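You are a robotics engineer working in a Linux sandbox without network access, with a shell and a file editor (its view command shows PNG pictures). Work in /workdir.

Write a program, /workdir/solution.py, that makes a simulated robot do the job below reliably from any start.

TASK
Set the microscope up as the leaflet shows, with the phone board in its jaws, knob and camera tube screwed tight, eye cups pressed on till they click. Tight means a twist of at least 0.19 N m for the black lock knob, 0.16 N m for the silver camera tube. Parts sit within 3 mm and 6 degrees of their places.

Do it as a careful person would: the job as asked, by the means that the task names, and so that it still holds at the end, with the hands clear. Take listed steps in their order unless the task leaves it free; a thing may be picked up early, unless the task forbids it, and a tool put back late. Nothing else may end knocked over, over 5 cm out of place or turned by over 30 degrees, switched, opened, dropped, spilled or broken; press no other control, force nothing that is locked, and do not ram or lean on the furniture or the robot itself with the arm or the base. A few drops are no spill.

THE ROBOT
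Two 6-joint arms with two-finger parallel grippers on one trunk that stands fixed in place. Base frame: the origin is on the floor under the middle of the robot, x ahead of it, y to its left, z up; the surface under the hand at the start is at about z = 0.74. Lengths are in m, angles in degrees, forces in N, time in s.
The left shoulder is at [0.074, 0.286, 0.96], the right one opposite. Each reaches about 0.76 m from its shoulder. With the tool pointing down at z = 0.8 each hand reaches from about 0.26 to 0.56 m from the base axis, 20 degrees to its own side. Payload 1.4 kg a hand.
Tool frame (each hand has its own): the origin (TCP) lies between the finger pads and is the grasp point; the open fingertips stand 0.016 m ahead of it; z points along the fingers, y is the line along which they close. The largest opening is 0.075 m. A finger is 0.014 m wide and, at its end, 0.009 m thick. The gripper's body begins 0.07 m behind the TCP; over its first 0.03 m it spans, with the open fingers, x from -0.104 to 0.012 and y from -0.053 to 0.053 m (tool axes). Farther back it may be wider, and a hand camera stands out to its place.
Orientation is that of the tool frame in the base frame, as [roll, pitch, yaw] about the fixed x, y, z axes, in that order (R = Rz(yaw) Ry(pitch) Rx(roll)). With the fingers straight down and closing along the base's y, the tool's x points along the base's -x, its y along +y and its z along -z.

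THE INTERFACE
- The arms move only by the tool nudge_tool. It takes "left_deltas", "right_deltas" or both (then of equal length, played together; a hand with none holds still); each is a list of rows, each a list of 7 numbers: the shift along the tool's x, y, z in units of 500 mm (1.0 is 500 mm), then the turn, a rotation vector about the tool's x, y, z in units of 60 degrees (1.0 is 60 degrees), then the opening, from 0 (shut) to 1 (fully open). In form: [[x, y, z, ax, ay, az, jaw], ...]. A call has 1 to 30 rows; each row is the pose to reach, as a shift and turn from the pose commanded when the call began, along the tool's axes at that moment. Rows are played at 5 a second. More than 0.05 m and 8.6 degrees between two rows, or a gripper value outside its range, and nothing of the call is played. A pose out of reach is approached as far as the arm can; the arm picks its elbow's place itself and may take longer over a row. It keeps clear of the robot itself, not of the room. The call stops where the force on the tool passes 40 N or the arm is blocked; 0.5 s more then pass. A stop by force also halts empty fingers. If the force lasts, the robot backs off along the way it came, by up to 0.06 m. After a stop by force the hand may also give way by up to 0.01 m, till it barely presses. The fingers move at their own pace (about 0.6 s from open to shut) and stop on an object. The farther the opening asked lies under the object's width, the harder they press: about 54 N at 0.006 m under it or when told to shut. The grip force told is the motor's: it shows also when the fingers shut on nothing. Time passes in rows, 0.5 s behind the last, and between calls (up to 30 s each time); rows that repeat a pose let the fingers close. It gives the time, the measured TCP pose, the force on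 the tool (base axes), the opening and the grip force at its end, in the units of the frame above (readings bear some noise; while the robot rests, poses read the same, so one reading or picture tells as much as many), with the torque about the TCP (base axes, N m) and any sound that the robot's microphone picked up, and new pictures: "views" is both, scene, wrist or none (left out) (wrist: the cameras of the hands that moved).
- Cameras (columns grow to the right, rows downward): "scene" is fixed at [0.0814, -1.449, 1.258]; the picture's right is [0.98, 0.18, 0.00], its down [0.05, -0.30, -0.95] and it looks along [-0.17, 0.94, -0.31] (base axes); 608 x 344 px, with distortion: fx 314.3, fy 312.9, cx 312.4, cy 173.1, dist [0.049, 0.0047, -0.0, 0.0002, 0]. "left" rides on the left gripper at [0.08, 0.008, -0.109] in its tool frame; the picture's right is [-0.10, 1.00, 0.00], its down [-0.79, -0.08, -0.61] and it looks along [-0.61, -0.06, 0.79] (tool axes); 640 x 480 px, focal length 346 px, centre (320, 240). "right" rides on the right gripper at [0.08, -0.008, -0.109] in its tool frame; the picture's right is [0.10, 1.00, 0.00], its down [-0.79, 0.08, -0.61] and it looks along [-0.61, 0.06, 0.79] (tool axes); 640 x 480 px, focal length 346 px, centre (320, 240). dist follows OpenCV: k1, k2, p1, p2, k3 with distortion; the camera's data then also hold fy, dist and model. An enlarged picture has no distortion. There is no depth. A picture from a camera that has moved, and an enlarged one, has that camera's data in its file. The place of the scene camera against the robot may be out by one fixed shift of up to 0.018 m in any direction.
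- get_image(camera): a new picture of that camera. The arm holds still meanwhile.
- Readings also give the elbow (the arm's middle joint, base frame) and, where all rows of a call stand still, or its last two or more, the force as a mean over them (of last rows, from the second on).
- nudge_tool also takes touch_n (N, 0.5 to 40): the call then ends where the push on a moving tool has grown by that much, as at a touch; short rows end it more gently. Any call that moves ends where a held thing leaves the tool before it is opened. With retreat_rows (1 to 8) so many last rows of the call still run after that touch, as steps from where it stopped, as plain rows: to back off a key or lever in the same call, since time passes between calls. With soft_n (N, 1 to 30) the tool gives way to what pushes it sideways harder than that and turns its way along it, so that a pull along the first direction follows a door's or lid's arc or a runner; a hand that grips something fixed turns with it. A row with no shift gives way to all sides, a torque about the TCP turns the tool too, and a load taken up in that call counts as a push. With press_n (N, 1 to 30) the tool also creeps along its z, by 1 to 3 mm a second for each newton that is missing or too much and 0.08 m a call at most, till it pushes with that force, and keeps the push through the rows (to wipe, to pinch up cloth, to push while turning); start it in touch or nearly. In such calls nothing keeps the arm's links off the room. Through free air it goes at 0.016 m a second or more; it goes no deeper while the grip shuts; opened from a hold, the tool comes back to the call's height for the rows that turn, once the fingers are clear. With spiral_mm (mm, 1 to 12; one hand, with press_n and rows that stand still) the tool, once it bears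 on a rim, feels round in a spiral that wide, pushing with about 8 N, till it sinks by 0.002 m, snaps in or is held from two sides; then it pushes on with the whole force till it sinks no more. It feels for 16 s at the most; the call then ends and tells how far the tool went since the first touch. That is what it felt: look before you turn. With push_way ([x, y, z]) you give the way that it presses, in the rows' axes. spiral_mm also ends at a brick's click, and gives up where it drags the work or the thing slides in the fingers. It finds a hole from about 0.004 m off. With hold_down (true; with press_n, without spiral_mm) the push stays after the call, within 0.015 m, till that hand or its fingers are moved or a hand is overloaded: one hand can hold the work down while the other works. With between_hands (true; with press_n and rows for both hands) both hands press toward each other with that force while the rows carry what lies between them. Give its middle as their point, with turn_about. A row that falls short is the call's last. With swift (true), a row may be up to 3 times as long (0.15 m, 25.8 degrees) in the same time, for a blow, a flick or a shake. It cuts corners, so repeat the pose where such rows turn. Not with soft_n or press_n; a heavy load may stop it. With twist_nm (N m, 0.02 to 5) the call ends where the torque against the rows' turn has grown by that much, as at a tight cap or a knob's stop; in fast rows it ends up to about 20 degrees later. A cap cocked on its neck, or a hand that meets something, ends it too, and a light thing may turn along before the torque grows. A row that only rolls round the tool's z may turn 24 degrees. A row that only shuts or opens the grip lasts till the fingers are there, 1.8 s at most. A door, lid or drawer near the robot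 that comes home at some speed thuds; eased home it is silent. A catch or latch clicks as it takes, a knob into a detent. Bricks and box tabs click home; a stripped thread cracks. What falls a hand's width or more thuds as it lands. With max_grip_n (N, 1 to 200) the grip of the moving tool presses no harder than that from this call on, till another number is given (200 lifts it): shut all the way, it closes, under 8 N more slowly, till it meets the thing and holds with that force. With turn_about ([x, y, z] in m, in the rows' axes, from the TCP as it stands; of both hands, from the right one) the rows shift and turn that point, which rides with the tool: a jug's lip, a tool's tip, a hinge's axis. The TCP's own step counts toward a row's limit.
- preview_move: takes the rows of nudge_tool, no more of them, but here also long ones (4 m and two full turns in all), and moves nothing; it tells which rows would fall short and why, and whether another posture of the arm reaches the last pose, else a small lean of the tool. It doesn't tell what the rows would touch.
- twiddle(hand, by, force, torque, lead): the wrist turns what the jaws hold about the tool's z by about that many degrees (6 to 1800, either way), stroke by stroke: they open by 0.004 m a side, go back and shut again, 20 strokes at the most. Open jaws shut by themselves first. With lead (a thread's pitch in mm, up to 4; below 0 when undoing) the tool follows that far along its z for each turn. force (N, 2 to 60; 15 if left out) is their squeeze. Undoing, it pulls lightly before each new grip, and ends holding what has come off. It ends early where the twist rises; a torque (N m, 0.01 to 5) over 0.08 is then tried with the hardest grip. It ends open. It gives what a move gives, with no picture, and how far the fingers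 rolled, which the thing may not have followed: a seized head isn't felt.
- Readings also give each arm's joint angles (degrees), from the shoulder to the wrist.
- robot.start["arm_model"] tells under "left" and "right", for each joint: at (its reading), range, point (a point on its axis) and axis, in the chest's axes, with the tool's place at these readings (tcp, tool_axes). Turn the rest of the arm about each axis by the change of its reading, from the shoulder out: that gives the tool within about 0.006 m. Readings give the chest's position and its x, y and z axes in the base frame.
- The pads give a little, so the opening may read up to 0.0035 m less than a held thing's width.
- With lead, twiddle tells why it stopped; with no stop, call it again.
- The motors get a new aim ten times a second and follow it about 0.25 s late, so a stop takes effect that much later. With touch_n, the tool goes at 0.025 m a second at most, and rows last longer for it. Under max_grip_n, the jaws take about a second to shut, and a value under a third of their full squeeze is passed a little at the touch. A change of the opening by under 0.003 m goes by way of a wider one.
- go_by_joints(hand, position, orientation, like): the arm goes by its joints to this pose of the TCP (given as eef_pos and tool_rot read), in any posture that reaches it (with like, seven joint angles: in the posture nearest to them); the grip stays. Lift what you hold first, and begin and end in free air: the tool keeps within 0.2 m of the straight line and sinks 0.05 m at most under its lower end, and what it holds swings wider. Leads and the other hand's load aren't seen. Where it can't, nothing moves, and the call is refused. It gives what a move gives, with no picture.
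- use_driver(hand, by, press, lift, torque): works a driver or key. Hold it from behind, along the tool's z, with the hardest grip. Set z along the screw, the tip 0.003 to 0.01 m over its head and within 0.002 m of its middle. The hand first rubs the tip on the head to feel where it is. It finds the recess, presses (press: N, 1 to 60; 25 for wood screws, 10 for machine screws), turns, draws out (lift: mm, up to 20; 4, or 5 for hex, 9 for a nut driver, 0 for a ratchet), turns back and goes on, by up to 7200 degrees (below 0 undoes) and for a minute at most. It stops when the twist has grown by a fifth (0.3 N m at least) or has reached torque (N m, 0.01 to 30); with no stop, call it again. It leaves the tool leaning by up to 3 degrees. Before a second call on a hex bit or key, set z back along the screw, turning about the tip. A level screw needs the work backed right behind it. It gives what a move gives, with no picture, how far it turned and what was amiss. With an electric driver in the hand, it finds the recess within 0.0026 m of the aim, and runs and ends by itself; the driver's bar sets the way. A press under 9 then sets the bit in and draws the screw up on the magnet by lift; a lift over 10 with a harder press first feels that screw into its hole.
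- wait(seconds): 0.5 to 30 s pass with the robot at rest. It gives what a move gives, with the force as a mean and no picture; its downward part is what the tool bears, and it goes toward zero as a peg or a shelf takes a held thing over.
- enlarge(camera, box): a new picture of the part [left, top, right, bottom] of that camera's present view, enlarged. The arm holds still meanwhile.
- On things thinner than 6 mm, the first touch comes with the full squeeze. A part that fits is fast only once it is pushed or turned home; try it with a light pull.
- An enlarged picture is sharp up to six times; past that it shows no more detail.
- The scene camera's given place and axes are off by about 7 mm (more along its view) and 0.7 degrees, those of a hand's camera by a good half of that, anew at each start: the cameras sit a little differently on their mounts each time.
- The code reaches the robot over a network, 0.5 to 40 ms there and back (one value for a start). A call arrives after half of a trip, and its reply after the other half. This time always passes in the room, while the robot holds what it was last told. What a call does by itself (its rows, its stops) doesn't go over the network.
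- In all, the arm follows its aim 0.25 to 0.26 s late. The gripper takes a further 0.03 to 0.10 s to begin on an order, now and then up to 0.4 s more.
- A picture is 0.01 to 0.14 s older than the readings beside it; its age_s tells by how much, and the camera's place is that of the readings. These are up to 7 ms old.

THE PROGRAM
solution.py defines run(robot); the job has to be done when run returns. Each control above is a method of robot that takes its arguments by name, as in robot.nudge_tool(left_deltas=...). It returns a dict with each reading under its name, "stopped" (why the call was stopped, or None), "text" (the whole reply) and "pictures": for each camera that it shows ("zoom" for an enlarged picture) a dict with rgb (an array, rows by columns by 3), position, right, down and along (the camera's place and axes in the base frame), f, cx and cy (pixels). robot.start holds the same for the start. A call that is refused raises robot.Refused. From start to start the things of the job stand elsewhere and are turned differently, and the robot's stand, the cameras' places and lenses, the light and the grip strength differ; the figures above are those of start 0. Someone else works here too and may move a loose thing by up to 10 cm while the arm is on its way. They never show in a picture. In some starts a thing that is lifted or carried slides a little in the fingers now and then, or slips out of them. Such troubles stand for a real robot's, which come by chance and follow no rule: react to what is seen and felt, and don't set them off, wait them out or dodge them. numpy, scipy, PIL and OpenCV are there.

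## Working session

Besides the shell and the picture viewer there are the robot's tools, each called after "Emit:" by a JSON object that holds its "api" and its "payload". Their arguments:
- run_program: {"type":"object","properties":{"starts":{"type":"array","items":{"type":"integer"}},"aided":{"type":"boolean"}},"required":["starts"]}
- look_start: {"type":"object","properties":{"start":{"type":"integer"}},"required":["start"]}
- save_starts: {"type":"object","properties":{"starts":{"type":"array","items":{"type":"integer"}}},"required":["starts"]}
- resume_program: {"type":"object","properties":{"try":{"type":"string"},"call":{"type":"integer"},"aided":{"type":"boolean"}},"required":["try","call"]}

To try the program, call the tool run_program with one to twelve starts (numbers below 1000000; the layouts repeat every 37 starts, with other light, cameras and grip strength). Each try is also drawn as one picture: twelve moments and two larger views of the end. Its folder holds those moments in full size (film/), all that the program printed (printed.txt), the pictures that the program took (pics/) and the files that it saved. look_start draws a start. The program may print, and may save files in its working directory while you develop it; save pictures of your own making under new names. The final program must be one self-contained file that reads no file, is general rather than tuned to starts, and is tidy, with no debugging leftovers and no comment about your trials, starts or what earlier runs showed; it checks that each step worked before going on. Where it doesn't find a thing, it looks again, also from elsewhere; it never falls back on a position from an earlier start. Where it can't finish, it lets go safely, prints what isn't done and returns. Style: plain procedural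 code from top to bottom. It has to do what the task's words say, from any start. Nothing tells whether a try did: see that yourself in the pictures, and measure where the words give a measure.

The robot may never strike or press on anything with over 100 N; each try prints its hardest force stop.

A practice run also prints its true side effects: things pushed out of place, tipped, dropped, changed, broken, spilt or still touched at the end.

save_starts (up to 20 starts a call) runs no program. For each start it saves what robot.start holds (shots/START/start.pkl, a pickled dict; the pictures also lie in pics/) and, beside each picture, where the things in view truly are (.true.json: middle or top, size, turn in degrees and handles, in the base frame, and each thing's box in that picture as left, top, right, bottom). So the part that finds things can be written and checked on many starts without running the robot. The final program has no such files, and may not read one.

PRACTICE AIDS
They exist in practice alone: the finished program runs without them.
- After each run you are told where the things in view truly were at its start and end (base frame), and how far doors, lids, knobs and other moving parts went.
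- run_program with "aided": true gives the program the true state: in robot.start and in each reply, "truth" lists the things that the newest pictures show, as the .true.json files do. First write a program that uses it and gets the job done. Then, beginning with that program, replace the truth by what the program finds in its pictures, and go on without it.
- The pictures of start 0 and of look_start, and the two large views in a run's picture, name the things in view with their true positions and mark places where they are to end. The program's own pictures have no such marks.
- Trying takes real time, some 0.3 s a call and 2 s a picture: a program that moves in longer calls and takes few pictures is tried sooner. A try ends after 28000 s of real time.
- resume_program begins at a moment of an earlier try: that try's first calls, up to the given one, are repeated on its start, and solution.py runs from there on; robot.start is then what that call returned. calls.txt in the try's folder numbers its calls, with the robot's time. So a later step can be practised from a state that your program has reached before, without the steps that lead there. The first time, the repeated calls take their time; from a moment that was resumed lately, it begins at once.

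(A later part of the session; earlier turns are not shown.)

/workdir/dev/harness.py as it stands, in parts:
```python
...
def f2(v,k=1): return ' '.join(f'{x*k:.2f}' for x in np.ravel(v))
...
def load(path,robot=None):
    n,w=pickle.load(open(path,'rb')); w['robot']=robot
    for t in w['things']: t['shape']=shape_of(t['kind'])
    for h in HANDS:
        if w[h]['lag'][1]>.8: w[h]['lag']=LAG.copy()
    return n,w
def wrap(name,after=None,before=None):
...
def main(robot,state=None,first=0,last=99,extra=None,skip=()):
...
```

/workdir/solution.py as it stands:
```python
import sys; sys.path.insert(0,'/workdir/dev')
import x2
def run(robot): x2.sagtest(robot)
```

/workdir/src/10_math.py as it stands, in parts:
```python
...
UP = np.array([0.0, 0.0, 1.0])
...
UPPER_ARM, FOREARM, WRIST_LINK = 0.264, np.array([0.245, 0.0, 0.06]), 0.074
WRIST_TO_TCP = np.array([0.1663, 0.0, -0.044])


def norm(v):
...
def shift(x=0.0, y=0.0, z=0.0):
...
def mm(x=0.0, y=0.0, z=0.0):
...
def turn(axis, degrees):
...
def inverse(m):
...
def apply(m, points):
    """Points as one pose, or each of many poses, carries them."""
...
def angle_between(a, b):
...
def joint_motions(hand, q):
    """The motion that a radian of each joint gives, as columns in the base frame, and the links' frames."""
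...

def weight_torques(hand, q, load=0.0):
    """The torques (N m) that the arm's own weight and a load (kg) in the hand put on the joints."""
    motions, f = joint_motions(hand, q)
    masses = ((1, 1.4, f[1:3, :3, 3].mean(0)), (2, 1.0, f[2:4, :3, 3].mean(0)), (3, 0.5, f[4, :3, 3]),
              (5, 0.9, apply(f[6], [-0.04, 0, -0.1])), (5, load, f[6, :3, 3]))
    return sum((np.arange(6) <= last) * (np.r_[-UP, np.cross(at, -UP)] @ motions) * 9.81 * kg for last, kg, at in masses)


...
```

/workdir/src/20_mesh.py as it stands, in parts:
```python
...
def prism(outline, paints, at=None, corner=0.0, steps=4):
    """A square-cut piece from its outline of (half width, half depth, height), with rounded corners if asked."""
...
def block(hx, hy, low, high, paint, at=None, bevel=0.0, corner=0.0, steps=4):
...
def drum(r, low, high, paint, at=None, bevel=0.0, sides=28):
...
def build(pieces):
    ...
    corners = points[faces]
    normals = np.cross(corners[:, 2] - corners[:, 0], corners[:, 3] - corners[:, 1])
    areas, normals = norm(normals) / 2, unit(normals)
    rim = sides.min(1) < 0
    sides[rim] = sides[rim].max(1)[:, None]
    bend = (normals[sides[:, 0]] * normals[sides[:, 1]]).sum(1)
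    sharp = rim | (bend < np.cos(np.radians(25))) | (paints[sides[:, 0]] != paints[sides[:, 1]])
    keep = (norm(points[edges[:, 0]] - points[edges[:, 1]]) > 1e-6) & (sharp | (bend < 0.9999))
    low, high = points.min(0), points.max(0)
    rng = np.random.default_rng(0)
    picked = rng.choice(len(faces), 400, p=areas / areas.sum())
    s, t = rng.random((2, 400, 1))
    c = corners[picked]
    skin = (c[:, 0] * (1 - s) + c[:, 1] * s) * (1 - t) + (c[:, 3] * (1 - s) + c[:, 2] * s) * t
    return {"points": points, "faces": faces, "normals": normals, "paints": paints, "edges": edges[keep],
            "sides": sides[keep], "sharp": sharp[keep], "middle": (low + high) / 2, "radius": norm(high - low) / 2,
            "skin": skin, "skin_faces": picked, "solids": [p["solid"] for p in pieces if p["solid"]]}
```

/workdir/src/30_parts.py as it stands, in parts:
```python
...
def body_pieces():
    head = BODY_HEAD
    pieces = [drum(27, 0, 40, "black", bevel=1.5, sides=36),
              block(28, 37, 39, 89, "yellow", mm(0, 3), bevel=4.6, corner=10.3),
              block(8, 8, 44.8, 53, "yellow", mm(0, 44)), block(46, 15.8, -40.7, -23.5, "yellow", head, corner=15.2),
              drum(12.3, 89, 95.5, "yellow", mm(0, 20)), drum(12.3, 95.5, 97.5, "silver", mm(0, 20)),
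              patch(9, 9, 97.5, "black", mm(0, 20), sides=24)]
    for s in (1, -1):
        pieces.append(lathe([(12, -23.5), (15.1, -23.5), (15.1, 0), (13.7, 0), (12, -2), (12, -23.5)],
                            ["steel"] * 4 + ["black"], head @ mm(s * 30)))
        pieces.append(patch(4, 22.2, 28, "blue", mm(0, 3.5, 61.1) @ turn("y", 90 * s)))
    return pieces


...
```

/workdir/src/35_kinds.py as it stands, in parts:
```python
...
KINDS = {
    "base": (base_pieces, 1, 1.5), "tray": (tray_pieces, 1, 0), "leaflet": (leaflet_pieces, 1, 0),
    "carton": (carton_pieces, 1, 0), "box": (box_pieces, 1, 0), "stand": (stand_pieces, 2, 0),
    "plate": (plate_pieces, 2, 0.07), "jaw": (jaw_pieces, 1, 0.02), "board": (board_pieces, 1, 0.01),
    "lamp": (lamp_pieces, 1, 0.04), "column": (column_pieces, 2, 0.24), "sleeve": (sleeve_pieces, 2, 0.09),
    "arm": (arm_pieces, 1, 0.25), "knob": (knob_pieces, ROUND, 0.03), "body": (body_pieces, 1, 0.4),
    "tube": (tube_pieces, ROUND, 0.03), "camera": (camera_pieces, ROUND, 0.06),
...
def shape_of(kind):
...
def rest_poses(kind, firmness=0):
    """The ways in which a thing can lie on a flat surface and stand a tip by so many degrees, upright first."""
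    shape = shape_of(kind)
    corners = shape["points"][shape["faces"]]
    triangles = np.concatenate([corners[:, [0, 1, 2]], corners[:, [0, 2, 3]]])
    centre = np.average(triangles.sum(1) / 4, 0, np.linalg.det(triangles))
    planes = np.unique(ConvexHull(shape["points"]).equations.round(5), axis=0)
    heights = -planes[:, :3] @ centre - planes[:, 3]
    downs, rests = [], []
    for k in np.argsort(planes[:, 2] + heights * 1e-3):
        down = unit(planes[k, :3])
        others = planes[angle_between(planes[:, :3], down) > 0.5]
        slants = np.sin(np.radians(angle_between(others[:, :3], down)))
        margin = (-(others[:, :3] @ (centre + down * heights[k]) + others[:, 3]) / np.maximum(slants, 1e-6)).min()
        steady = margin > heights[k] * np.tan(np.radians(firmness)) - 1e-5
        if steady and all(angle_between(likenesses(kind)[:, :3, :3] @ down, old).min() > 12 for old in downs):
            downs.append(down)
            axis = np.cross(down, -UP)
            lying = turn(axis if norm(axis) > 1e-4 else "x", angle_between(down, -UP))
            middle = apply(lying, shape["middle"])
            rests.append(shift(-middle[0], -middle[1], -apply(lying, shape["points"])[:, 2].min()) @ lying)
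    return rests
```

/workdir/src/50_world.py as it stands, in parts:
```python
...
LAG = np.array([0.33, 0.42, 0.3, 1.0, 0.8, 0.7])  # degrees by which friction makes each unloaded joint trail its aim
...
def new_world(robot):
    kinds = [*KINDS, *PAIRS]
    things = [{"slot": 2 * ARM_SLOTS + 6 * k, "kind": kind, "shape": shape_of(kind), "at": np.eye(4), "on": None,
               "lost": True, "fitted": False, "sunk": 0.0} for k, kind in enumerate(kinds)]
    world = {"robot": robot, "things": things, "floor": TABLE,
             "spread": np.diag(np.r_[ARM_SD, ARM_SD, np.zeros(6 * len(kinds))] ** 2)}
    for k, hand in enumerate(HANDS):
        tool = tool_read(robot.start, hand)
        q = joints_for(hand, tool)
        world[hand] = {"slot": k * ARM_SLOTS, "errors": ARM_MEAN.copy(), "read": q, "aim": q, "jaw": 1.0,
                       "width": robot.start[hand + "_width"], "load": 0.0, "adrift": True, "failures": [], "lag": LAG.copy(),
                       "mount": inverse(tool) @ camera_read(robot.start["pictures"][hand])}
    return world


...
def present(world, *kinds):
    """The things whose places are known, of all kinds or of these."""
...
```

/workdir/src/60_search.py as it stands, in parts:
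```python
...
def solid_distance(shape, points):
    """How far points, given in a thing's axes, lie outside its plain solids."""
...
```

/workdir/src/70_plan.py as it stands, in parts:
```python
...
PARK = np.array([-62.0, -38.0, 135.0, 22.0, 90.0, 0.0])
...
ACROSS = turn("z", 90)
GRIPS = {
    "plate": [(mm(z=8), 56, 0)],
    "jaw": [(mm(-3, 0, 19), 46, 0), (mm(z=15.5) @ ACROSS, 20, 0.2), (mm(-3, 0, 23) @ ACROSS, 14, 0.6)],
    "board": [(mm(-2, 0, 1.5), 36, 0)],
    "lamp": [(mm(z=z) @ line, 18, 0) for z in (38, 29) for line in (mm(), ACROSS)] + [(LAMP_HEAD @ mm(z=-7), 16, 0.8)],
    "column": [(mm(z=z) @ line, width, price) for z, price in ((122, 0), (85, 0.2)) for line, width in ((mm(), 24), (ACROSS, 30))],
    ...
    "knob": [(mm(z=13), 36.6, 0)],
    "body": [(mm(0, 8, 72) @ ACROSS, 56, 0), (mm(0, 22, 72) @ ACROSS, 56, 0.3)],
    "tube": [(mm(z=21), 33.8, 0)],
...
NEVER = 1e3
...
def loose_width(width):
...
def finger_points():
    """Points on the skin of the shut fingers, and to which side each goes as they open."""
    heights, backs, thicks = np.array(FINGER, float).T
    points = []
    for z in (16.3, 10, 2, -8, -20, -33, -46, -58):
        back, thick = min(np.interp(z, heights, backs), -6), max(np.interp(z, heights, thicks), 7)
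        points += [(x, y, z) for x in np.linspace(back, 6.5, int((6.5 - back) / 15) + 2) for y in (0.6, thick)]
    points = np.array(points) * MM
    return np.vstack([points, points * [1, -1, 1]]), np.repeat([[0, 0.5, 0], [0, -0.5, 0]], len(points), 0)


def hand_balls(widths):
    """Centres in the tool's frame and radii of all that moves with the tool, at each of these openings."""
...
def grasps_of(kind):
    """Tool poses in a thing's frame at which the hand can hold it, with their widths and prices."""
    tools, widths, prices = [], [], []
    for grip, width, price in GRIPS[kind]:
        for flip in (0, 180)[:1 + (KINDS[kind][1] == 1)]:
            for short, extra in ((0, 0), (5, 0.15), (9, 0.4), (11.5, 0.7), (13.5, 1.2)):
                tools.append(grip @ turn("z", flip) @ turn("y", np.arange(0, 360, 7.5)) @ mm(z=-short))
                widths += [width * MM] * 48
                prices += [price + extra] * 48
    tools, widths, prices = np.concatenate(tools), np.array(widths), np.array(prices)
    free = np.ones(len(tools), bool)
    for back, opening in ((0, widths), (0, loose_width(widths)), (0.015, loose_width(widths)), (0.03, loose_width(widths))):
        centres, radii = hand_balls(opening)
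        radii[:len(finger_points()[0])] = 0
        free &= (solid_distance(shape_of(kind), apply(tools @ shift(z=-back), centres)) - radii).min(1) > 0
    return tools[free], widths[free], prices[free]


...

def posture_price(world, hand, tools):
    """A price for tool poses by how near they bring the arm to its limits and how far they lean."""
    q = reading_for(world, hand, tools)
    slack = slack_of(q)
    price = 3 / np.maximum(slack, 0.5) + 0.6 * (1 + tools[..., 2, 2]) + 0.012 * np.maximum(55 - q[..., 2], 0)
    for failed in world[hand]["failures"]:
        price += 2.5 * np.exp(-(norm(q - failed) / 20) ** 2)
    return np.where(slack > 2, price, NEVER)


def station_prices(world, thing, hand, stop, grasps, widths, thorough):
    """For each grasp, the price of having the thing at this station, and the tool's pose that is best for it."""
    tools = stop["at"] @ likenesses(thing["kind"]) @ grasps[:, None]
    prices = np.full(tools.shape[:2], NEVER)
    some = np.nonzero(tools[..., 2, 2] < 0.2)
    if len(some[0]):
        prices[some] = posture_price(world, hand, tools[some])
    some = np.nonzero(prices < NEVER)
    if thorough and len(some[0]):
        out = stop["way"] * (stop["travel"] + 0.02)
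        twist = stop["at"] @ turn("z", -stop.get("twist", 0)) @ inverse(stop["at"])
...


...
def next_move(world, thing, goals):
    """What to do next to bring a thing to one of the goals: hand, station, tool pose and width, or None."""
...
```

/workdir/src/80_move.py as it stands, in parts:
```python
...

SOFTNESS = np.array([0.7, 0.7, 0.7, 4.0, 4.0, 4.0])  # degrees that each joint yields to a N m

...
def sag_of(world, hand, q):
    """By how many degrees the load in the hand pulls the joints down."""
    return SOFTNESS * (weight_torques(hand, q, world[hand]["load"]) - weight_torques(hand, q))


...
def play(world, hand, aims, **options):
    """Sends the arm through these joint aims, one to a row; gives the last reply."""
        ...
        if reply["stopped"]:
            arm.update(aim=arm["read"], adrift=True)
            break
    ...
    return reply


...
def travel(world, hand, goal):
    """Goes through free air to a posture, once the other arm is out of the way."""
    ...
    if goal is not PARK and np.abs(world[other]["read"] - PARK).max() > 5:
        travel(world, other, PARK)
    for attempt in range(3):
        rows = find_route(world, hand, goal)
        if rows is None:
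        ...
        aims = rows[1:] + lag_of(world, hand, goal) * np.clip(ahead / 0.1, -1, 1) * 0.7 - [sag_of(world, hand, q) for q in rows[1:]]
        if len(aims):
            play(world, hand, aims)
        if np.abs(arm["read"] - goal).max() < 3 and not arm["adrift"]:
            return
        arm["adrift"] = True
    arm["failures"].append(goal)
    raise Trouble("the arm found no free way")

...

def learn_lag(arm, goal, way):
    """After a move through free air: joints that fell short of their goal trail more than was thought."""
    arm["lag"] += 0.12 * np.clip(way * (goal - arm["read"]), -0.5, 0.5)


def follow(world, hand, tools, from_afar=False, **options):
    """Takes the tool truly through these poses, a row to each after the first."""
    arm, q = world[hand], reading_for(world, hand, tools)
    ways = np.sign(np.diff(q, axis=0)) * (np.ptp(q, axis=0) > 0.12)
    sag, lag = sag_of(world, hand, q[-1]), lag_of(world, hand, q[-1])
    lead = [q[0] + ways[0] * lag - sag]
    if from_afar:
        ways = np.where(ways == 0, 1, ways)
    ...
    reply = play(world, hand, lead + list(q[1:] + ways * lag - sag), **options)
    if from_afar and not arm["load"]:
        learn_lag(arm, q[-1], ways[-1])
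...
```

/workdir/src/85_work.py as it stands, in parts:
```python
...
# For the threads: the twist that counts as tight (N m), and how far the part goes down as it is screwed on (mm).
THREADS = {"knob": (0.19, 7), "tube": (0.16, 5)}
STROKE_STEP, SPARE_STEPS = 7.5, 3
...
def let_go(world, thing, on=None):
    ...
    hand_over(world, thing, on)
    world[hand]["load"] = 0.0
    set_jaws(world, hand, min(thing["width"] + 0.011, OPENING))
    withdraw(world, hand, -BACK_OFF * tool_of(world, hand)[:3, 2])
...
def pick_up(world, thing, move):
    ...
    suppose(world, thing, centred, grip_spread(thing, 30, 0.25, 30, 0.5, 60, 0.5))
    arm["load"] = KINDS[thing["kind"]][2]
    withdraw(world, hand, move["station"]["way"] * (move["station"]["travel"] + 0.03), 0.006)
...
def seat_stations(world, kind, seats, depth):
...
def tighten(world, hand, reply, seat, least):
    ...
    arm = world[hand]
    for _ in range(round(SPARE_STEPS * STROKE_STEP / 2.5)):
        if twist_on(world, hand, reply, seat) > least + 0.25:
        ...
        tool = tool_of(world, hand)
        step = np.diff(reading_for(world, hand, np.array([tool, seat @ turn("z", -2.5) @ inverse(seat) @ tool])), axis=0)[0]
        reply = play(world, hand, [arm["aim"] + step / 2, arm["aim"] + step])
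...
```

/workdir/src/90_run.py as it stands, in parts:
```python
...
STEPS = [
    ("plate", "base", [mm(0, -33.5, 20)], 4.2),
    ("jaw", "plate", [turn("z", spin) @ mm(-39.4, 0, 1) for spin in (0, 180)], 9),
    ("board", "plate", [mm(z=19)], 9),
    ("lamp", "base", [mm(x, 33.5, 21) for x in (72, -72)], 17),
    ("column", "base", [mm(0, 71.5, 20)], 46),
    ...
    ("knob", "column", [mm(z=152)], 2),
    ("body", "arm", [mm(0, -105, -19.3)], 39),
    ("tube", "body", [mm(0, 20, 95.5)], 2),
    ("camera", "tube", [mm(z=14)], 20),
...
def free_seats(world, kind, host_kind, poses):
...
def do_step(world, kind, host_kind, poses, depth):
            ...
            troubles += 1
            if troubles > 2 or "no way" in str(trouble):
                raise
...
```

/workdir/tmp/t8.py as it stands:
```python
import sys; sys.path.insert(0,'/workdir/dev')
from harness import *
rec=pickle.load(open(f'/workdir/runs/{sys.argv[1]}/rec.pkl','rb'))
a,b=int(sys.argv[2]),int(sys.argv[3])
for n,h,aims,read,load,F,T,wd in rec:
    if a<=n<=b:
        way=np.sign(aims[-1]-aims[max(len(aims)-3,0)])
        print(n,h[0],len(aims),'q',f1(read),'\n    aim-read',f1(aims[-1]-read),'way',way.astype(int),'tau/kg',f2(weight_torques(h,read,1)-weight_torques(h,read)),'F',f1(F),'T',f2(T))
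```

```bash
cd /workdir && cat runs/028_start2/log.txt; cat > tmp/t9.py <<'E'
import sys; sys.path.insert(0,'/workdir/dev')
from harness import *
out,at=pickle.load(open('/workdir/runs/028_start2/sag.pkl','rb'))
h='right'
def cols(q):
    M,f=joint_motions(h,q)
    def tq(p): return (np.r_[-UP,np.cross(p,-UP)]@M)*9.81
    T=f[6]@at
    o=tq(T[:3,3]); return np.c_[o,np.array([tq(T[:3,3]+T[:3,k])-o for k in range(3)]).T]
for q,rd in out:
    r=(rd[0]+rd[1])/2; C=cols(r)
    print(f2(r-q),'|',f2(C@[1,0,-.008,.06]),'|',f2((r-q)/(C@[1,0,-.008,.06]+1e-9)))
E
python tmp/t9.py
```

```text
[385 11s] 10.0 -15.0 130.0 10.0 120.0 40.0 sag -0.22 1.50 2.05 4.97 -1.56 -0.43 lag 0.48 1.12 0.89 1.10 0.96 0.67
[388 20s] 10.0 -15.0 130.0 40.0 90.0 0.0 sag -0.18 1.28 1.34 1.08 0.37 -0.25 lag 0.48 0.70 1.16 0.34 0.79 0.72
[389 25s] STOPPED stopped in row 16 (right hand): the arm was blocked; the commanded pose is now the measure
[391 31s] STOPPED stopped in row 9 (right hand): the arm was blocked; the commanded pose is now the measured
[391 31s] 10.0 -10.0 120.0 -20.0 90.0 80.0 sag 0.14 1.20 2.31 6.63 0.44 -1.66 lag 0.42 1.41 1.74 3.18 1.01 0.40
[394 41s] 10.0 -10.0 120.0 45.0 55.0 -60.0 sag 0.14 0.42 1.52 -1.79 2.43 0.87 lag 0.18 1.06 1.05 0.67 1.07 0.21
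[397 49s] STOPPED stopped in row 9 (right hand): the arm was blocked; the commanded pose is now the measured
[397 49s] 10.0 -10.0 125.0 -25.0 60.0 0.0 sag -0.11 1.66 1.98 5.36 0.95 0.30 lag 0.50 1.28 1.34 3.11 1.15 0.43
[400 60s] 10.0 5.0 95.0 60.0 125.0 -40.0 sag -0.11 0.28 1.45 -1.26 -3.72 0.95 lag 0.55 1.22 1.17 0.37 1.47 0.65
[403 72s] STOPPED stopped in row 9 (right hand): the arm was blocked; the commanded pose is now the measured
[403 72s] 10.0 15.0 75.0 10.0 90.0 -90.0 sag -0.09 1.34 2.48 8.36 -0.59 1.72 lag 0.42 1.96 1.38 3.35 0.61 0.81
[406 83s] 10.0 -10.0 125.0 60.0 90.0 0.0 sag -0.52 2.06 1.46 -7.37 0.75 -0.51 lag 0.26 0.89 1.00 0.26 0.64 0.45
-0.22 1.50 2.05 4.97 -1.56 -0.43 | 0.00 3.34 3.95 1.55 -0.43 -0.09 | -223421507.12 0.45 0.52 3.20 3.58 4.94
-0.18 1.28 1.34 1.08 0.37 -0.25 | 0.00 2.32 2.93 0.53 -0.01 0.00 | -180632213.58 0.55 0.46 2.03 -29.32 -78.54
0.14 1.20 2.31 6.63 0.44 -1.66 | 0.00 4.54 4.93 2.49 0.07 -0.41 | 135609634.01 0.26 0.47 2.66 6.26 4.10
0.14 0.42 1.52 -1.79 2.43 0.87 | 0.00 2.85 3.28 0.84 0.61 0.05 | 140127186.27 0.15 0.46 -2.15 3.97 18.86
-0.11 1.66 1.98 5.36 0.95 0.30 | 0.00 4.24 4.61 2.22 0.14 -0.03 | -113562548.76 0.39 0.43 2.42 6.83 -8.71
-0.11 0.28 1.45 -1.26 -3.72 0.95 | 0.00 3.12 2.88 0.41 -1.10 0.25 | -105536681.51 0.09 0.50 -3.10 3.37 3.83
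-0.09 1.34 2.48 8.36 -0.59 1.72 | 0.00 5.52 4.79 2.36 -0.15 0.39 | -88969085.44 0.24 0.52 3.55 3.89 4.41
-0.52 2.06 1.46 -7.37 0.75 -0.51 | 0.00 2.01 2.37 -0.02 -0.03 0.01 | -519447561.11 1.02 0.62 303.95 -27.60 -84.54
```

```bash
cd /workdir && python - <<'E'
def sub(p,a,b,n=1):
    s=open(p).read(); assert s.count(a)>=1,(p,a); open(p,'w').write(s.replace(a,b))
sub('src/10_math.py','''def weight_torques(hand, q, load=0.0):
    """The torques (N m) that the arm's own weight and a load (kg) in the hand put on the joints."""''','''def weight_torques(hand, q, load=NO_LOAD):
    """The torques (N m) that the arm's own weight and a load (kg, and its centre in the tool's frame) put on the joints."""''')
sub('src/10_math.py','(5, load, f[6, :3, 3]))','(5, load[0], apply(f[6], load[1:])))')
sub('src/10_math.py','WRIST_TO_TCP = np.array([0.1663, 0.0, -0.044])\n','WRIST_TO_TCP = np.array([0.1663, 0.0, -0.044])\nNO_LOAD = (0.0, 0.0, 0.0, 0.0)\n')
sub('src/20_mesh.py','''    low, high = points.min(0), points.max(0)
''','''    low, high = points.min(0), points.max(0)
    triangles = np.concatenate([corners[:, [0, 1, 2]], corners[:, [0, 2, 3]]])
    centre = np.average(triangles.sum(1) / 4, 0, np.linalg.det(triangles))
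''')
sub('src/20_mesh.py','''            "skin": skin,''','''            "centre": centre, "skin": skin,''')
sub('src/35_kinds.py','''    shape = shape_of(kind)
    corners = shape["points"][shape["faces"]]
    triangles = np.concatenate([corners[:, [0, 1, 2]], corners[:, [0, 2, 3]]])
    centre = np.average(triangles.sum(1) / 4, 0, np.linalg.det(triangles))
''','''    shape, centre = shape_of(kind), shape_of(kind)["centre"]
''')
sub('src/35_kinds.py','"body": (body_pieces, 1, 0.4)','"body": (body_pieces, 1, 0.64)')
sub('src/30_parts.py','''drum(27, 0, 40, "black", bevel=1.5, sides=36),
              block(28, 37, 39, 89, "yellow", mm(0, 3), bevel=4.6, corner=10.3),''','''drum(27, 0, 46, "black", bevel=1.5, sides=36),
              prism([(0, 0, 44), (28, 37, 44), (28, 37, 84.4), (23.4, 32.4, 89), (0, 0, 89)], "yellow", mm(0, 3), corner=10.3),''')
sub('src/90_run.py','[mm(0, -105, -19.3)], 39','[mm(0, -105, -24.3)], 44')
sub('src/50_world.py','"load": 0.0, "adrift"','"load": NO_LOAD, "droop": np.zeros(6), "adrift"')
sub('src/70_plan.py','''"body": [(mm(0, 8, 72) @ ACROSS, 56, 0), (mm(0, 22, 72) @ ACROSS, 56, 0.3)],''','''"body": [(mm(0, y, z) @ ACROSS, 56, 0.025 * y) for y, z in ((0, 72), (10, 72), (22, 72), (29, 76))],''')
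sub('src/70_plan.py','''    free = np.ones(len(tools), bool)
    for back, opening in ((0, widths), (0, loose_width(widths)), (0.015, loose_width(widths)), (0.03, loose_width(widths))):
        centres, radii = hand_balls(opening)
        radii[:len(finger_points()[0])] = 0
        free &= (solid_distance(shape_of(kind), apply(tools @ shift(z=-back), centres)) - radii).min(1) > 0
    return tools[free], widths[free], prices[free]
''','''    rooms = []
    for back, opening in ((0, widths), (0, loose_width(widths)), (0.015, loose_width(widths)), (0.03, loose_width(widths))):
        centres, radii = hand_balls(opening)
        radii[:len(finger_points()[0])] = 0
        rooms.append((solid_distance(shape_of(kind), apply(tools @ shift(z=-back), centres)) - radii).min(1))
    room = np.min(rooms[1:], 0)
    free = (rooms[0] > 0) & (room > 0.0035)
    return tools[free], widths[free], (prices + np.maximum(1.4 - 200 * room, 0))[free]
''')
sub('src/70_plan.py','''def posture_price(world, hand, tools):
    """A price for tool poses by how near they bring the arm to its limits and how far they lean."""''','''def posture_price(world, hand, tools, mass):
    """A price for tool poses by how near they bring the arm to its limits and how far they lean under this load."""''')
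sub('src/70_plan.py','''    for failed in world[hand]["failures"]:''','''    strain = mass * norm(tools[..., :2, 2])
    price += 10 * strain ** 2 + NEVER * (strain > 0.46)
    for failed in world[hand]["failures"]:''')
sub('src/70_plan.py','posture_price(world, hand, tools[some])','posture_price(world, hand, tools[some], KINDS[thing["kind"]][2])')
sub('src/80_move.py','SOFTNESS = np.array([0.7, 0.7, 0.7, 4.0, 4.0, 4.0])','SOFTNESS = np.array([0.75, 0.75, 0.75, 5.2, 5.4, 5.7])')
sub('src/80_move.py','''    return SOFTNESS * (weight_torques(hand, q, world[hand]["load"]) - weight_torques(hand, q))
''','''    return SOFTNESS * (weight_torques(hand, q, world[hand]["load"]) - weight_torques(hand, q)) + world[hand]["droop"]
''')
sub('src/80_move.py','''arm.update(aim=arm["read"], adrift=True)''','''arm.update(aim=arm["read"] - sag_of(world, hand, arm["read"]), adrift=True)''')
sub('src/80_move.py','''        if len(aims):
            play(world, hand, aims)
        if np.abs(arm["read"] - goal).max() < 3 and not arm["adrift"]:
            return
''','''        if len(aims):
            play(world, hand, aims)
        if not arm["adrift"]:
            learn_droop(arm, goal, 1)
            if np.abs(arm["read"] - goal).max() < 3:
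                return
''')
sub('src/80_move.py','''def learn_lag(arm, goal, way):
    """After a move through free air: joints that fell short of their goal trail more than was thought."""
    arm["lag"] += 0.12 * np.clip(way * (goal - arm["read"]), -0.5, 0.5)
''','''def learn_lag(arm, goal, way):
    """After a move through free air: joints that fell short of their goal trail more than was thought."""
    if arm["load"][0] < 0.15:
        arm["lag"] += 0.12 * np.clip(way * (goal - arm["read"]), -0.5, 0.5)
    learn_droop(arm, goal, np.abs(way))


def learn_droop(arm, goal, moved):
    """With a heavy load, what these joints missed their goal by is mostly its doing."""
    mass = arm["load"][0]
    arm["droop"] = np.clip(arm["droop"] + min(mass, 0.5) * moved * (arm["read"] - goal), -4 * mass, 4 * mass)
''')
sub('src/80_move.py','if from_afar and not arm["load"]:','if from_afar and not arm["load"][0]:')
sub('src/85_work.py','''    world[hand]["load"] = 0.0
    set_jaws''','''    world[hand].update(load=NO_LOAD, droop=np.zeros(6))
    set_jaws''')
sub('src/85_work.py','''        world[hand]["load"] = 0.0
''','''        world[hand].update(load=NO_LOAD, droop=np.zeros(6))
''')
sub('src/85_work.py','''arm["load"] = KINDS[thing["kind"]][2]''','''arm["load"] = (KINDS[thing["kind"]][2], *apply(thing["at"], thing["shape"]["centre"]))''')
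sub('dev/harness.py','''        if w[h]['lag'][1]>.8: w[h]['lag']=LAG.copy()
''','''        if np.ndim(w[h]['load'])==0: w[h].update(load=(w[h]['load'],0,0,0),droop=np.zeros(6))
''')
sub('src/90_run.py','troubles > 2','troubles > 3')
E
cat > solution.py <<'E'
import sys; sys.path.insert(0,'/workdir/dev')
import harness
def run(robot): harness.main(robot,state='/workdir/runs/026_start2/s8.pkl',first=8,last=11)
E
python - <<'E'
import sys; sys.path.insert(0,'/workdir/dev')
from harness import *
for k in GRIPS: print(k,len(grasps_of(k)[0]),end='; ')
print(shape_of('body')['centre'])
n,w=load('/workdir/runs/026_start2/s8.pkl')
b=present(w,'body')[0]
m=next_move(w,b,seat_stations(w,'body',free_seats(w,*STEPS[8][:3]),.044))
print(m['price'],m['legs'],m['hand'],angle_between(m['tool'][:3,2],-UP))
E
```

```text
plate 230; jaw 960; board 480; lamp 1635; column 640; sleeve 480; arm 322; knob 240; body 811; tube 240; camera 240; eyepiece 240; cup 240; [-0.     -0.0024  0.058 ]
5.985544115026605 [(0, np.int64(1), np.int64(719)), (np.int64(2), np.int64(1), np.int64(719)), (np.int64(2), np.int64(1), np.int64(152)), (np.int64(1), np.int64(1), np.int64(152))] right 7.8930573061289815
```

Emit:
{"api": "resume_program", "payload": {"try": "026_start2", "call": 356, "aided": true}}

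```text
start 2: the program ran to its end; ended at 1351 s after 148 calls; force stops 0; side effects: none; picture: runs/029_start2/film.png
truly, at the start (base frame, m): microscope base middle [0.329, -0.06, 0.773], turned -89.0 degrees; white stage plate middle [0.253, -0.302, 0.745], turned -82.0 degrees; brown board jaw middle [0.275, 0.428, 0.753], turned -88.0 degrees; spot lamp middle [0.517, 0.141, 0.749], turned 64.0 degrees; brown board jaw middle [0.5, -0.012, 0.753], turned 176.0 degrees; spot lamp middle [0.613, 0.25, 0.749], turned -90.0 degrees; green phone board middle [0.278, -0.457, 0.754], turned -95.0 degrees; square column middle [0.554, 0.327, 0.817], turned -69.0 degrees; black spacer sleeve middle [0.628, -0.408, 0.764], turned 68.0 degrees; blue focus arm middle [0.437, -0.448, 0.765], turned -91.0 degrees; binocular body middle [0.401, -0.315, 0.802], turned 53.0 degrees; eyepiece middle [0.59, 0.019, 0.766], turned 22.0 degrees; eyepiece middle [0.574, -0.096, 0.766], turned 102.0 degrees; red eyepiece camera middle [0.524, 0.048, 0.768], turned -7.0 degrees; black lock knob middle [0.539, -0.233, 0.749], turned 39.0 degrees; rubber eye cup middle [0.495, 0.425, 0.747], turned -98.0 degrees
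truly, at the end (base frame, m): microscope base middle [0.329, -0.06, 0.773], turned -89.0 degrees; white stage plate middle [0.295, -0.061, 0.765], turned 90.0 degrees; brown board jaw middle [0.295, -0.022, 0.774], turned 91.0 degrees; spot lamp middle [0.517, 0.141, 0.749], turned 64.0 degrees; brown board jaw middle [0.295, -0.1, 0.774], turned -91.0 degrees; spot lamp middle [0.613, 0.25, 0.749], turned -90.0 degrees; green phone board middle [0.295, -0.061, 0.781], turned -90.0 degrees; black spacer sleeve middle [0.4, -0.059, 0.83], turned 90.0 degrees; blue focus arm middle [0.339, -0.06, 0.878], turned -89.0 degrees; binocular body middle [0.293, -0.059, 0.89], turned -91.0 degrees; eyepiece middle [0.59, 0.019, 0.766], turned 22.0 degrees; eyepiece middle [0.574, -0.096, 0.766], turned 102.0 degrees; red eyepiece camera middle [0.313, -0.059, 0.959], turned 42.0 degrees; black lock knob middle [0.399, -0.059, 0.914], turned -105.0 degrees; rubber eye cup middle [0.495, 0.425, 0.747], turned -98.0 degrees; rubber eye cup middle [0.447, 0.325, 0.747], turned 130.0 degrees
Trying again: the fingers did not get round the body.
Trying again: the fingers did not get round the camera.
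Trying again: the fingers did not get round the camera.
```

```bash
cd /workdir && python dev/lg.py 029_start2 | cut -c1-230
```

```text
356 MOVE body (right, (5.99), [(0, 1, 719), (2, 1, 719), (2, 1, 152), (1, 1, 152)], tilt, 8, 0.1 19.7 120.2 30.9 98.0 34.8)
359 look body 0.69/0.7 [0.2 -0.8 -0.0 | 0.1 -0.1 -0.0] err -7.0 -5.2 0.6
360 follow 37.0 off(world) 2.1 -1.3 6.7 ang 0.8 F -1.1 0.9 7.4 | trim 3.1 -0.3 6.3 | trim 3.1 -0.4 6.3
363 follow 45.0 off(world) -1.3 -1.2 -2.7 ang 0.6 F -1.0 -1.1 -2.7
363 PRINT Trying again: the fingers did not get round the body.
363 FIND AGAIN body
365 look 
367 look 
367 FOUND body 394.3 -319.2 802.0 tilt 0
367 look body 0.60/0.8 [-2.8 1.7 -0.4 | 0.1 0.1 0.4] err -8.8 -5.0 -0.0
367 look body 0.65/1.8 [2.2 -2.8 1.0 | -0.4 -0.2 0.0] err -7.9 -5.1 0.0
367 MOVE body (right, (7.56), [(0, 1, 486), (2, 1, 486), (2, 1, 152), (1, 1, 152)], tilt, 23, 4.6 12.8 131.8 14.9 107.9 37.4)
369 look body 0.63/1.2 [1.8 -1.5 0.2 | 0.2 -0.1 0.0] err -5.9 -5.1 0.0
370 follow 37.0 off(world) -0.9 0.5 0.9 ang 0.2 F -2.4 1.3 5.6 | jaws 55.8 53.8
372 follow 30.0 off(world) 0.4 -1.5 -2.5 ang 0.4 F -0.6 -0.4 -9.6 | grip (0.57, slid, 10.7)
373 look body 0.57/1.6 [-0.3 0.2 1.1 | 3.4 0.3 0.0] err -6.9 -6.3 2.6
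373 MOVE body (right, (5.48), [(2, 1, 811), (2, 1, 152), (1, 1, 152)], tilt, 27, 9.0 30.1 105.8 44.3 120.3 96.6) | grip (0.57, slid, 0.4)
375 look 
376 follow 23.0 off(world) 3.1 1.5 3.6 ang 0.8 F -0.5 0.0 -1.4 | jaws 66.7 0.1
378 follow 45.0 off(world) -0.9 -1.2 -0.3 ang 0.2 F 0.6 -0.4 -0.7
379 look body 0.60/1.7 [0.2 -2.1 1.1 | 0.4 0.7 0.3] err -7.0 -5.6 1.4
379 MOVE body (right, (1.45), [(0, 1, 152), (1, 1, 152)], tilt, 1, 7.8 29.9 106.0 40.9 92.7 -85.9)
382 look body 0.62/1.5 [1.4 -0.7 -0.1 | -0.6 -0.3 -0.4] err -6.2 -5.5 1.3
383 follow 37.0 off(world) 1.0 0.0 -1.8 ang 0.3 F 0.3 -0.2 2.4 | trim -0.3 -0.9 -0.5 | jaws 55.9 53.5
386 follow 30.0 off(world) 1.3 -1.6 -2.9 ang 0.3 F 0.7 -0.4 -9.1 | grip (0.57, slid, 4.7)
387 look body 0.57/0.6 [0.3 0.5 0.3 | -0.3 -0.3 0.2] err -7.5 -4.9 2.0
387 MOVE body (right, (0.62), [(1, 1, 811)], tilt, 1, 42.9 21.6 96.0 57.7 93.2 40.0) | grip (0.60, slid, 0.2)
389 look base 0.78/0.6 err -3.5 -2.5 0.3 ; arm 0.71/1.4 ; column None | line_up miss 0.86
393 follow 11.0 off(world) 0.5 1.1 0.4 ang 0.4 F 0.0 0.1 -5.3 | h 31.4 31.4
394 follow 35.4 off(world) 0.8 0.9 5.7 ang 0.3 F 1.1 1.7 1.5 | h -0.3 | jaws 66.7 0.0
396 follow 45.0 off(world) -1.7 -2.2 -2.7 ang 0.4 F 0.3 0.2 -1.5
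397 look body 0.57/0.5 [-0.3 0.4 0.7 | 0.3 0.0 0.3] err -3.5 -2.0 1.6
397 STATE s9 after body
397 MOVE tube (left, (1.71), [(0, 0, 70), (1, 0, 70)], tilt, 15, -8.1 16.9 140.9 22.2 76.8 -82.4)
400 look tube 0.70/0.9 [1.2 -1.2 0.1 | 0.1 0.0 0.7] err 3.7 -0.1 0.1
401 follow 37.0 off(world) 0.4 1.3 0.3 ang 0.3 F -0.3 0.5 2.4 | jaws 32.7 53.5
403 follow 30.0 off(world) -2.7 -0.1 0.1 ang 0.6 F -0.3 -0.4 -2.9 | grip (0.62, slid, 0.4)
404 look tube 0.62/0.5 [-0.1 0.1 0.1 | 0.5 0.2 -0.0] err 3.2 1.1 0.3
404 MOVE tube (left, (0.87), [(1, 0, 240)], tilt, 16, 55.4 35.5 63.5 69.1 101.1 40.6) | grip (0.78, slid, 0.9)
406 look base 0.79/0.8 err -3.5 -2.2 0.2 ; body 0.62/1.0 ; arm 0.68/0.3 ; column None | line_up miss 0.43
414 follow 6.0 off(world) -0.1 0.6 3.0 ang 0.1 F 2.4 -4.4 5.5 | h -3.0 -3.0 | jaws 45.3 0.0
417 follow 45.0 off(world) -2.8 2.5 -5.6 ang 0.8 F -5.3 4.3 -2.4
418 look tube 0.79/2.2 [-1.2 0.6 -2.5 | 1.3 0.1 0.1] err -2.4 -0.4 1.6
418 STROKE right 24 tilt 1
423 look tube 0.65/1.5 [1.1 -0.3 -1.0 | 0.2 0.1 0.1] err -2.8 -1.4 0.6
424 follow 37.0 off(world) -0.4 0.0 -1.3 ang 0.1 F 0.5 -0.4 2.1 | twist 0.02 0.07 0.07 0.06 0.07
457 STOPPED stopped in row 4 (right hand): the torque grew by the amount asked; the commanded pose is 
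457 follow 0.0 off(world) 0.9 -0.1 -0.7 ang 26.1 F -2.5 -2.2 0.0 | twist -0.03 0.12 0.37
460 FAR -0.5 -0.7 1.0 -0.3 0.1 6.0 None | twist 0.66
464 follow 45.0 off(world) -1.8 -1.6 -4.4 ang 2.1 F -2.2 -3.8 -3.8
465 look tube 0.66/1.0 [0.3 0.4 -0.5 | 1.8 -0.0 0.0] err -2.9 -1.8 0.3
465 STATE s10 after tube
465 MOVE camera (left, (1.34), [(0, 0, 21), (1, 0, 21)], tilt, 23, 28.1 58.9 62.8 37.5 83.9 -17.2)
471 look camera 0.75/0.8 [1.1 -0.1 0.1 | -0.1 -0.2 -0.8] err 0.7 -5.1 0.1
472 follow 37.0 off(world) -8.2 -4.9 -2.1 ang 0.8 F -6.3 4.1 0.9
473 follow 45.0 off(world) -6.7 -3.1 -1.9 ang 1.1 F 6.2 -3.0 -1.2
473 PRINT Trying again: the fingers did not get round the camera.
473 FIND AGAIN camera
475 look 
477 look 
477 FOUND camera 525.6 44.2 768.0 tilt 0
477 look camera 0.76/0.7 [-1.9 -1.5 -0.2 | -0.0 -0.1 0.5] err 0.6 -4.5 -0.0
477 look camera 0.78/0.5 [0.6 -0.3 -0.2 | -0.0 0.0 -0.8] err 1.1 -4.7 -0.1
477 MOVE camera (left, (1.4), [(0, 0, 20), (1, 0, 20)], tilt, 30, 24.5 62.3 56.7 48.4 63.7 -61.6)
479 look camera 0.83/0.9 [-1.2 -0.8 0.3 | -0.0 -0.2 -0.5] err -0.4 -4.3 0.1
480 follow 37.0 off(world) -6.2 -6.6 0.4 ang 0.6 F -4.8 2.6 1.1
481 follow 45.0 off(world) -7.5 -6.4 0.0 ang 1.0 F 1.8 -1.6 -2.3
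481 PRINT Trying again: the fingers did not get round the camera.
481 FIND AGAIN camera
483 look 
485 look 
485 FOUND camera 521.8 44.6 768.0 tilt 0
485 look camera 0.76/0.5 [-1.0 -1.6 -0.1 | -0.0 -0.1 -0.1] err 0.6 -5.5 -0.0
485 look camera 0.78/0.5 [0.4 0.5 -0.2 | -0.0 0.1 0.8] err 1.1 -5.4 -0.0
485 MOVE camera (right, (1.44), [(0, 1, 20), (1, 1, 20)], tilt, 30, 41.8 64.3 52.0 34.4 109.6 30.0)
489 look camera 0.80/0.3 [-0.3 0.3 -0.1 | 0.1 -0.0 0.4] err 1.0 -4.6 -0.2
490 follow 37.0 off(world) -0.9 -0.2 -2.4 ang 0.5 F -7.0 -6.2 1.2 | trim -4.2 -2.8 -6.1 | trim -1.5 -0.4 -3.3 | jaws 40.5 53.5
494 follow 30.0 off(world) -2.3 -1.9 -7.3 ang 0.8 F 0.0 -0.3 -4.2 | grip (0.55, slid, 7.5)
495 look camera 0.55/0.7 [0.4 0.3 1.8 | 0.1 -0.3 0.0] err 1.4 -4.9 0.0
495 MOVE camera (right, (0.72), [(1, 1, 240)], tilt, 30, 46.3 -3.1 111.8 37.0 93.6 -1.8) | grip (0.67, slid, 0.2)
497 look base None ; body 0.58/3.6 ; arm 0.63/0.5 ; column None ; tube 0.62/1.0 | line_up miss 0.36
500 follow 11.0 off(world) 0.9 -0.1 -0.8 ang 0.4 F 0.4 0.9 0.8 | h 6.2 6.2
501 follow 10.2 off(world) 0.8 0.1 3.7 ang 0.4 F 0.4 0.6 7.4 | h -2.3 | jaws 52.9 0.0
503 follow 45.0 off(world) -0.5 -1.0 -2.3 ang 0.4 F 0.6 -0.1 -2.8
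504 look camera 0.84/1.1 [-0.3 0.0 -1.6 | -0.1 -0.1 -0.4] err -3.0 -2.0 0.9
504 STATE s11 after camera
```

View /workdir/runs/029_start2/film.png

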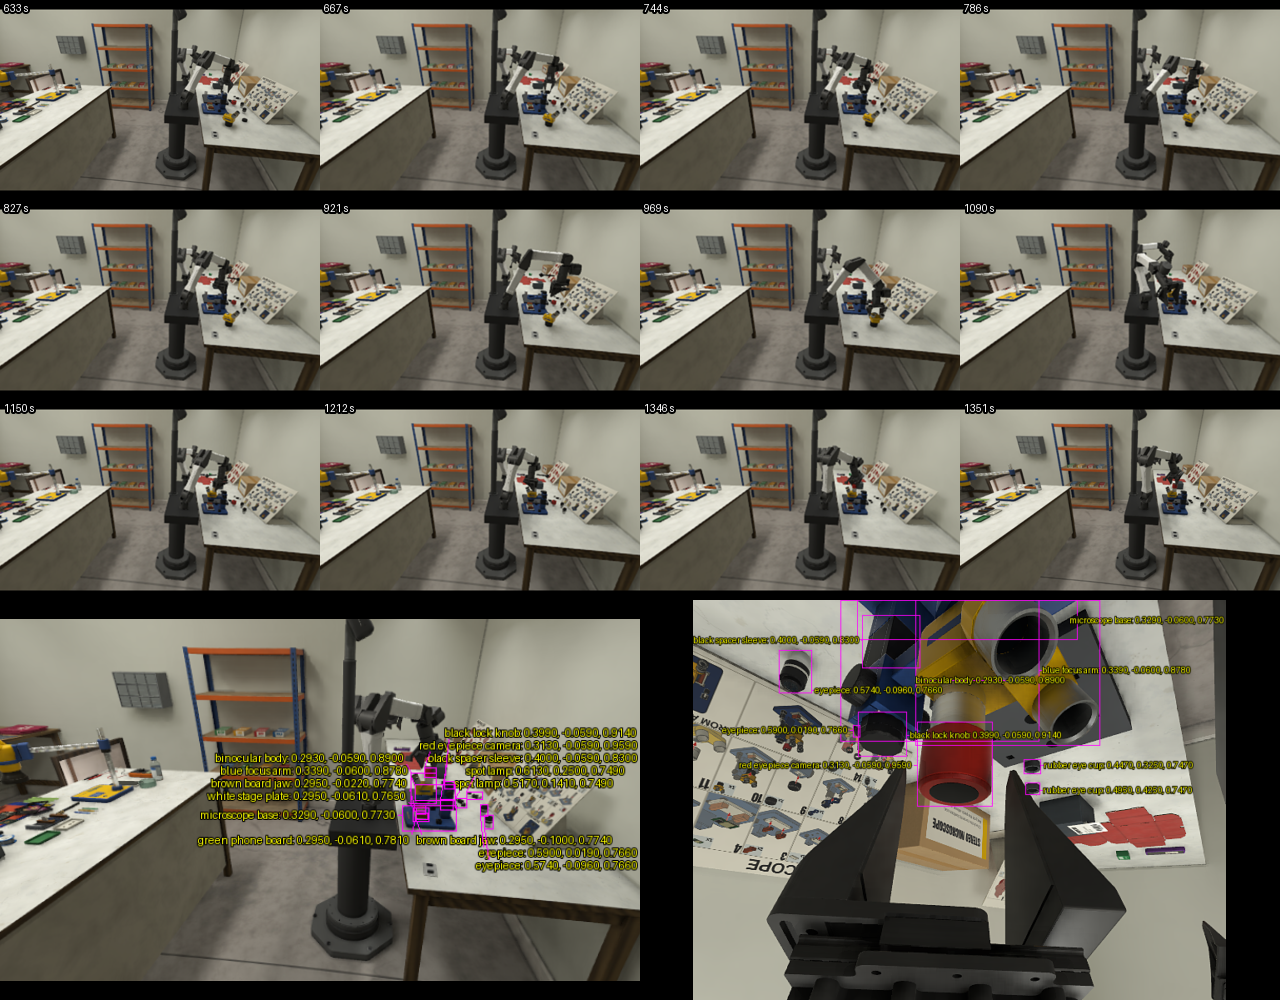

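```bash
cd /workdir && sed -i "s/f2(weight_torques(h,read,1)-weight_torques(h,read))/f1(weight_torques(h,read))/; s/tau\/kg/tau/" tmp/t8.py && python tmp/t8.py 029_start2 470 473; python tmp/t8.py 029_start2 480 481;  python tmp/t8.py 029_start2 490 492; cat > tmp/t7.py <<'E'
import sys; sys.path.insert(0,'/workdir/dev')
from lib import *
g,wd,pr=grasps_of('body')
sh=shape_of('body')
for k,back in ((719,0),(719,.007),(486,0)):
    T=g[k]@shift(z=-back)
    print(k,'tcp',(T[:3,3]*1e3).round(1),'z',T[:3,2].round(2),'x',T[:3,0].round(2),pr[k])
    c,r=hand_balls(np.array([loose_width(wd[k])]))
    n=len(finger_points()[0])
    for s in sh['solids']:
        d=solid_distance({'solids':[s]},apply(T,c[0]))
        df=d[:n]; db=d[n:]-r[n:]
        if min(df.min(),db.min())<.012: print('   ',s[1],(s[2]*1e3).round(),'finger',(df.min()*1e3).round(1),(c[0][df.argmin()]*1e3).round(),'ball',(db.min()*1e3).round(1),(c[0][n+db.argmin()]*1e3).round())
E
python tmp/t7.py
```

```text
470 l 31 q 27.9 50.4 69.0 40.5 83.2 -16.9 
    aim-read -0.5 2.0 -2.2 -0.6 0.4 -0.9 way [ 0  1 -1 -1  0  0] tau 0.0 11.2 5.0 0.5 0.1 -0.0 F -5.5 2.4 0.0 T 0.04 0.08 0.04
471 l 2 q 27.9 50.6 68.8 40.4 83.1 -16.9 
    aim-read -0.5 1.8 -2.0 -0.5 0.5 -0.9 way [0 0 0 0 0 0] tau 0.0 11.2 5.0 0.5 0.1 -0.0 F -5.5 2.6 -0.3 T 0.04 0.05 0.04
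472 l 14 q 28.9 58.5 64.1 37.0 83.3 -17.3 
    aim-read -0.3 2.0 -2.1 -0.7 0.9 0.0 way [ 1  1 -1 -1  1  1] tau 0.0 11.8 5.0 0.5 0.1 -0.0 F -6.3 4.1 0.9 T 0.03 0.05 -0.01
473 l 10 q 28.6 50.6 69.7 40.1 82.1 -17.8 
    aim-read -0.7 -1.1 -0.3 1.2 0.1 -0.8 way [-1 -1  1  1 -1 -1] tau 0.0 11.2 5.0 0.5 0.1 -0.0 F 6.2 -3.0 -1.2 T -0.01 -0.03 0.05
480 l 15 q 25.4 60.9 59.4 46.7 63.3 -61.3 
    aim-read -0.4 2.5 -2.5 0.2 1.1 -0.0 way [ 1  1 -1 -1  1  1] tau 0.0 11.9 4.8 0.3 0.2 -0.0 F -4.8 2.6 1.1 T 0.00 0.04 -0.04
481 l 10 q 23.8 55.1 61.6 51.9 62.0 -63.6 
    aim-read -1.0 -0.8 -2.4 1.6 -0.0 -0.9 way [-1 -1 -1  1 -1 -1] tau 0.0 11.5 4.9 0.3 0.2 -0.0 F 1.8 -1.6 -2.3 T 0.08 -0.07 0.02
490 r 15 q 41.7 64.3 52.3 34.2 109.2 29.6 
    aim-read -0.4 1.2 -0.6 -1.1 -0.5 -0.5 way [-1  1 -1 -1 -1 -1] tau 0.0 12.6 5.3 0.7 -0.2 0.0 F -7.0 -6.2 1.2 T -0.03 0.03 -0.03
491 r 2 q 41.8 64.3 53.0 34.3 109.4 29.6 
    aim-read -0.1 -1.9 0.3 -0.2 0.8 -0.1 way [ 1 -1  1 -1  1  1] tau 0.0 12.5 5.3 0.7 -0.2 0.0 F 6.1 5.0 -2.3 T 0.05 0.03 0.03
492 r 2 q 41.8 64.2 52.8 33.7 109.5 29.6 
    aim-read -0.0 -1.8 -1.1 -0.8 -0.1 0.0 way [-1 -1 -1 -1  1 -1] tau 0.0 12.5 5.3 0.7 -0.2 0.0 F 0.1 -0.7 -1.1 T -0.05 0.03 0.00
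719 tcp [ 0. 29. 76.] z [-0.   -0.13 -0.99] x [ 0.    0.99 -0.13] 0.7250000000000001
    square [28. 37.] finger 8.6 [-19.  37.   2.] ball 42.2 [ -7. -13. -82.]
    square [46. 16.] finger 9.6 [-37.  37. -20.] ball 34.8 [-58. -38. -82.]
    round [15. 15.] finger 8.3 [-58.  37. -46.] ball 15.4 [-58.  38. -82.]
    round [15. 15.] finger 8.3 [-58. -37. -46.] ball 15.4 [-58. -38. -82.]
719 tcp [ 0.  29.9 82.9] z [-0.   -0.13 -0.99] x [ 0.    0.99 -0.13] 0.7250000000000001
    square [28. 37.] finger 8.6 [-19.  37.   2.] ball 49.2 [ -7. -13. -82.]
486 tcp [ 0. 22. 72.] z [-0.   -0.38 -0.92] x [ 0.    0.92 -0.38] 0.55
    square [28. 37.] finger 8.6 [-19.  37.   2.] ball 34.8 [ -7. -13. -82.]
    square [46. 16.] finger 9.5 [-28.  37.  -8.] ball 41.9 [-58. -38. -82.]
```

```bash
cd /workdir && cat > dev/ed.py <<'E'
def sub(p,a,b):
    p='/workdir/'+p; s=open(p).read(); assert s.count(a)>=1,(p,a); open(p,'w').write(s.replace(a,b))
E
python - <<'E'
import sys; sys.path.insert(0,'/workdir/dev')
from ed import sub
sub('src/80_move.py','''            arm.update(aim=arm["read"] - sag_of(world, hand, arm["read"]), adrift=True)
''','''            for each in HANDS:
                world[each].update(aim=world[each]["read"] - sag_of(world, each, world[each]["read"]), adrift=True)
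''')
sub('src/80_move.py','''        travel(world, other, PARK)
''','''        travel(world, other, PARK)
        world[other]["adrift"] = True
''')
sub('src/70_plan.py','''    heights, backs, thicks = np.array(FINGER, float).T
    points = []
    for z in (16.3, 10, 2, -8, -20, -33, -46, -58):
        back, thick = min(np.interp(z, heights, backs), -6), max(np.interp(z, heights, thicks), 7)
''','''    heights, _, thicks = np.array(FINGER, float).T
    points = []
    for z, back in ((16.3, -6), (10, -12), (2, -21), (-8, -33), (-19, -48), (-31, -68), (-46, -76), (-58, -80)):
        thick = max(np.interp(z, heights, thicks), 7)
''')
sub('src/90_run.py','[mm(0, -105, -24.3)], 44','[mm(0, -105, -24.8)], 44.5')
sub('src/90_run.py','[mm(0, 20, 95.5)], 2','[mm(0, 20, 93)], 4.5')
sub('src/85_work.py','"tube": (0.16, 5)','"tube": (0.16, 4)')
sub('src/85_work.py','STROKE_STEP / 2.5)):','STROKE_STEP / 1.5)):')
sub('src/85_work.py','turn("z", -2.5) @ inverse(seat)','turn("z", -1.5) @ inverse(seat)')
sub('dev/harness.py','''        if np.ndim(w[h]['load'])==0''','''        w[h]['adrift']=w[h]['adrift'] or np.abs(w[h]['read']-PARK).max()<5
        if np.ndim(w[h]['load'])==0''')
E
cat > solution.py <<'E'
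import sys; sys.path.insert(0,'/workdir/dev')
import harness
def run(robot): harness.main(robot,state='/workdir/runs/029_start2/s11.pkl',first=11,last=12)
E
```

```text
(no output)
```

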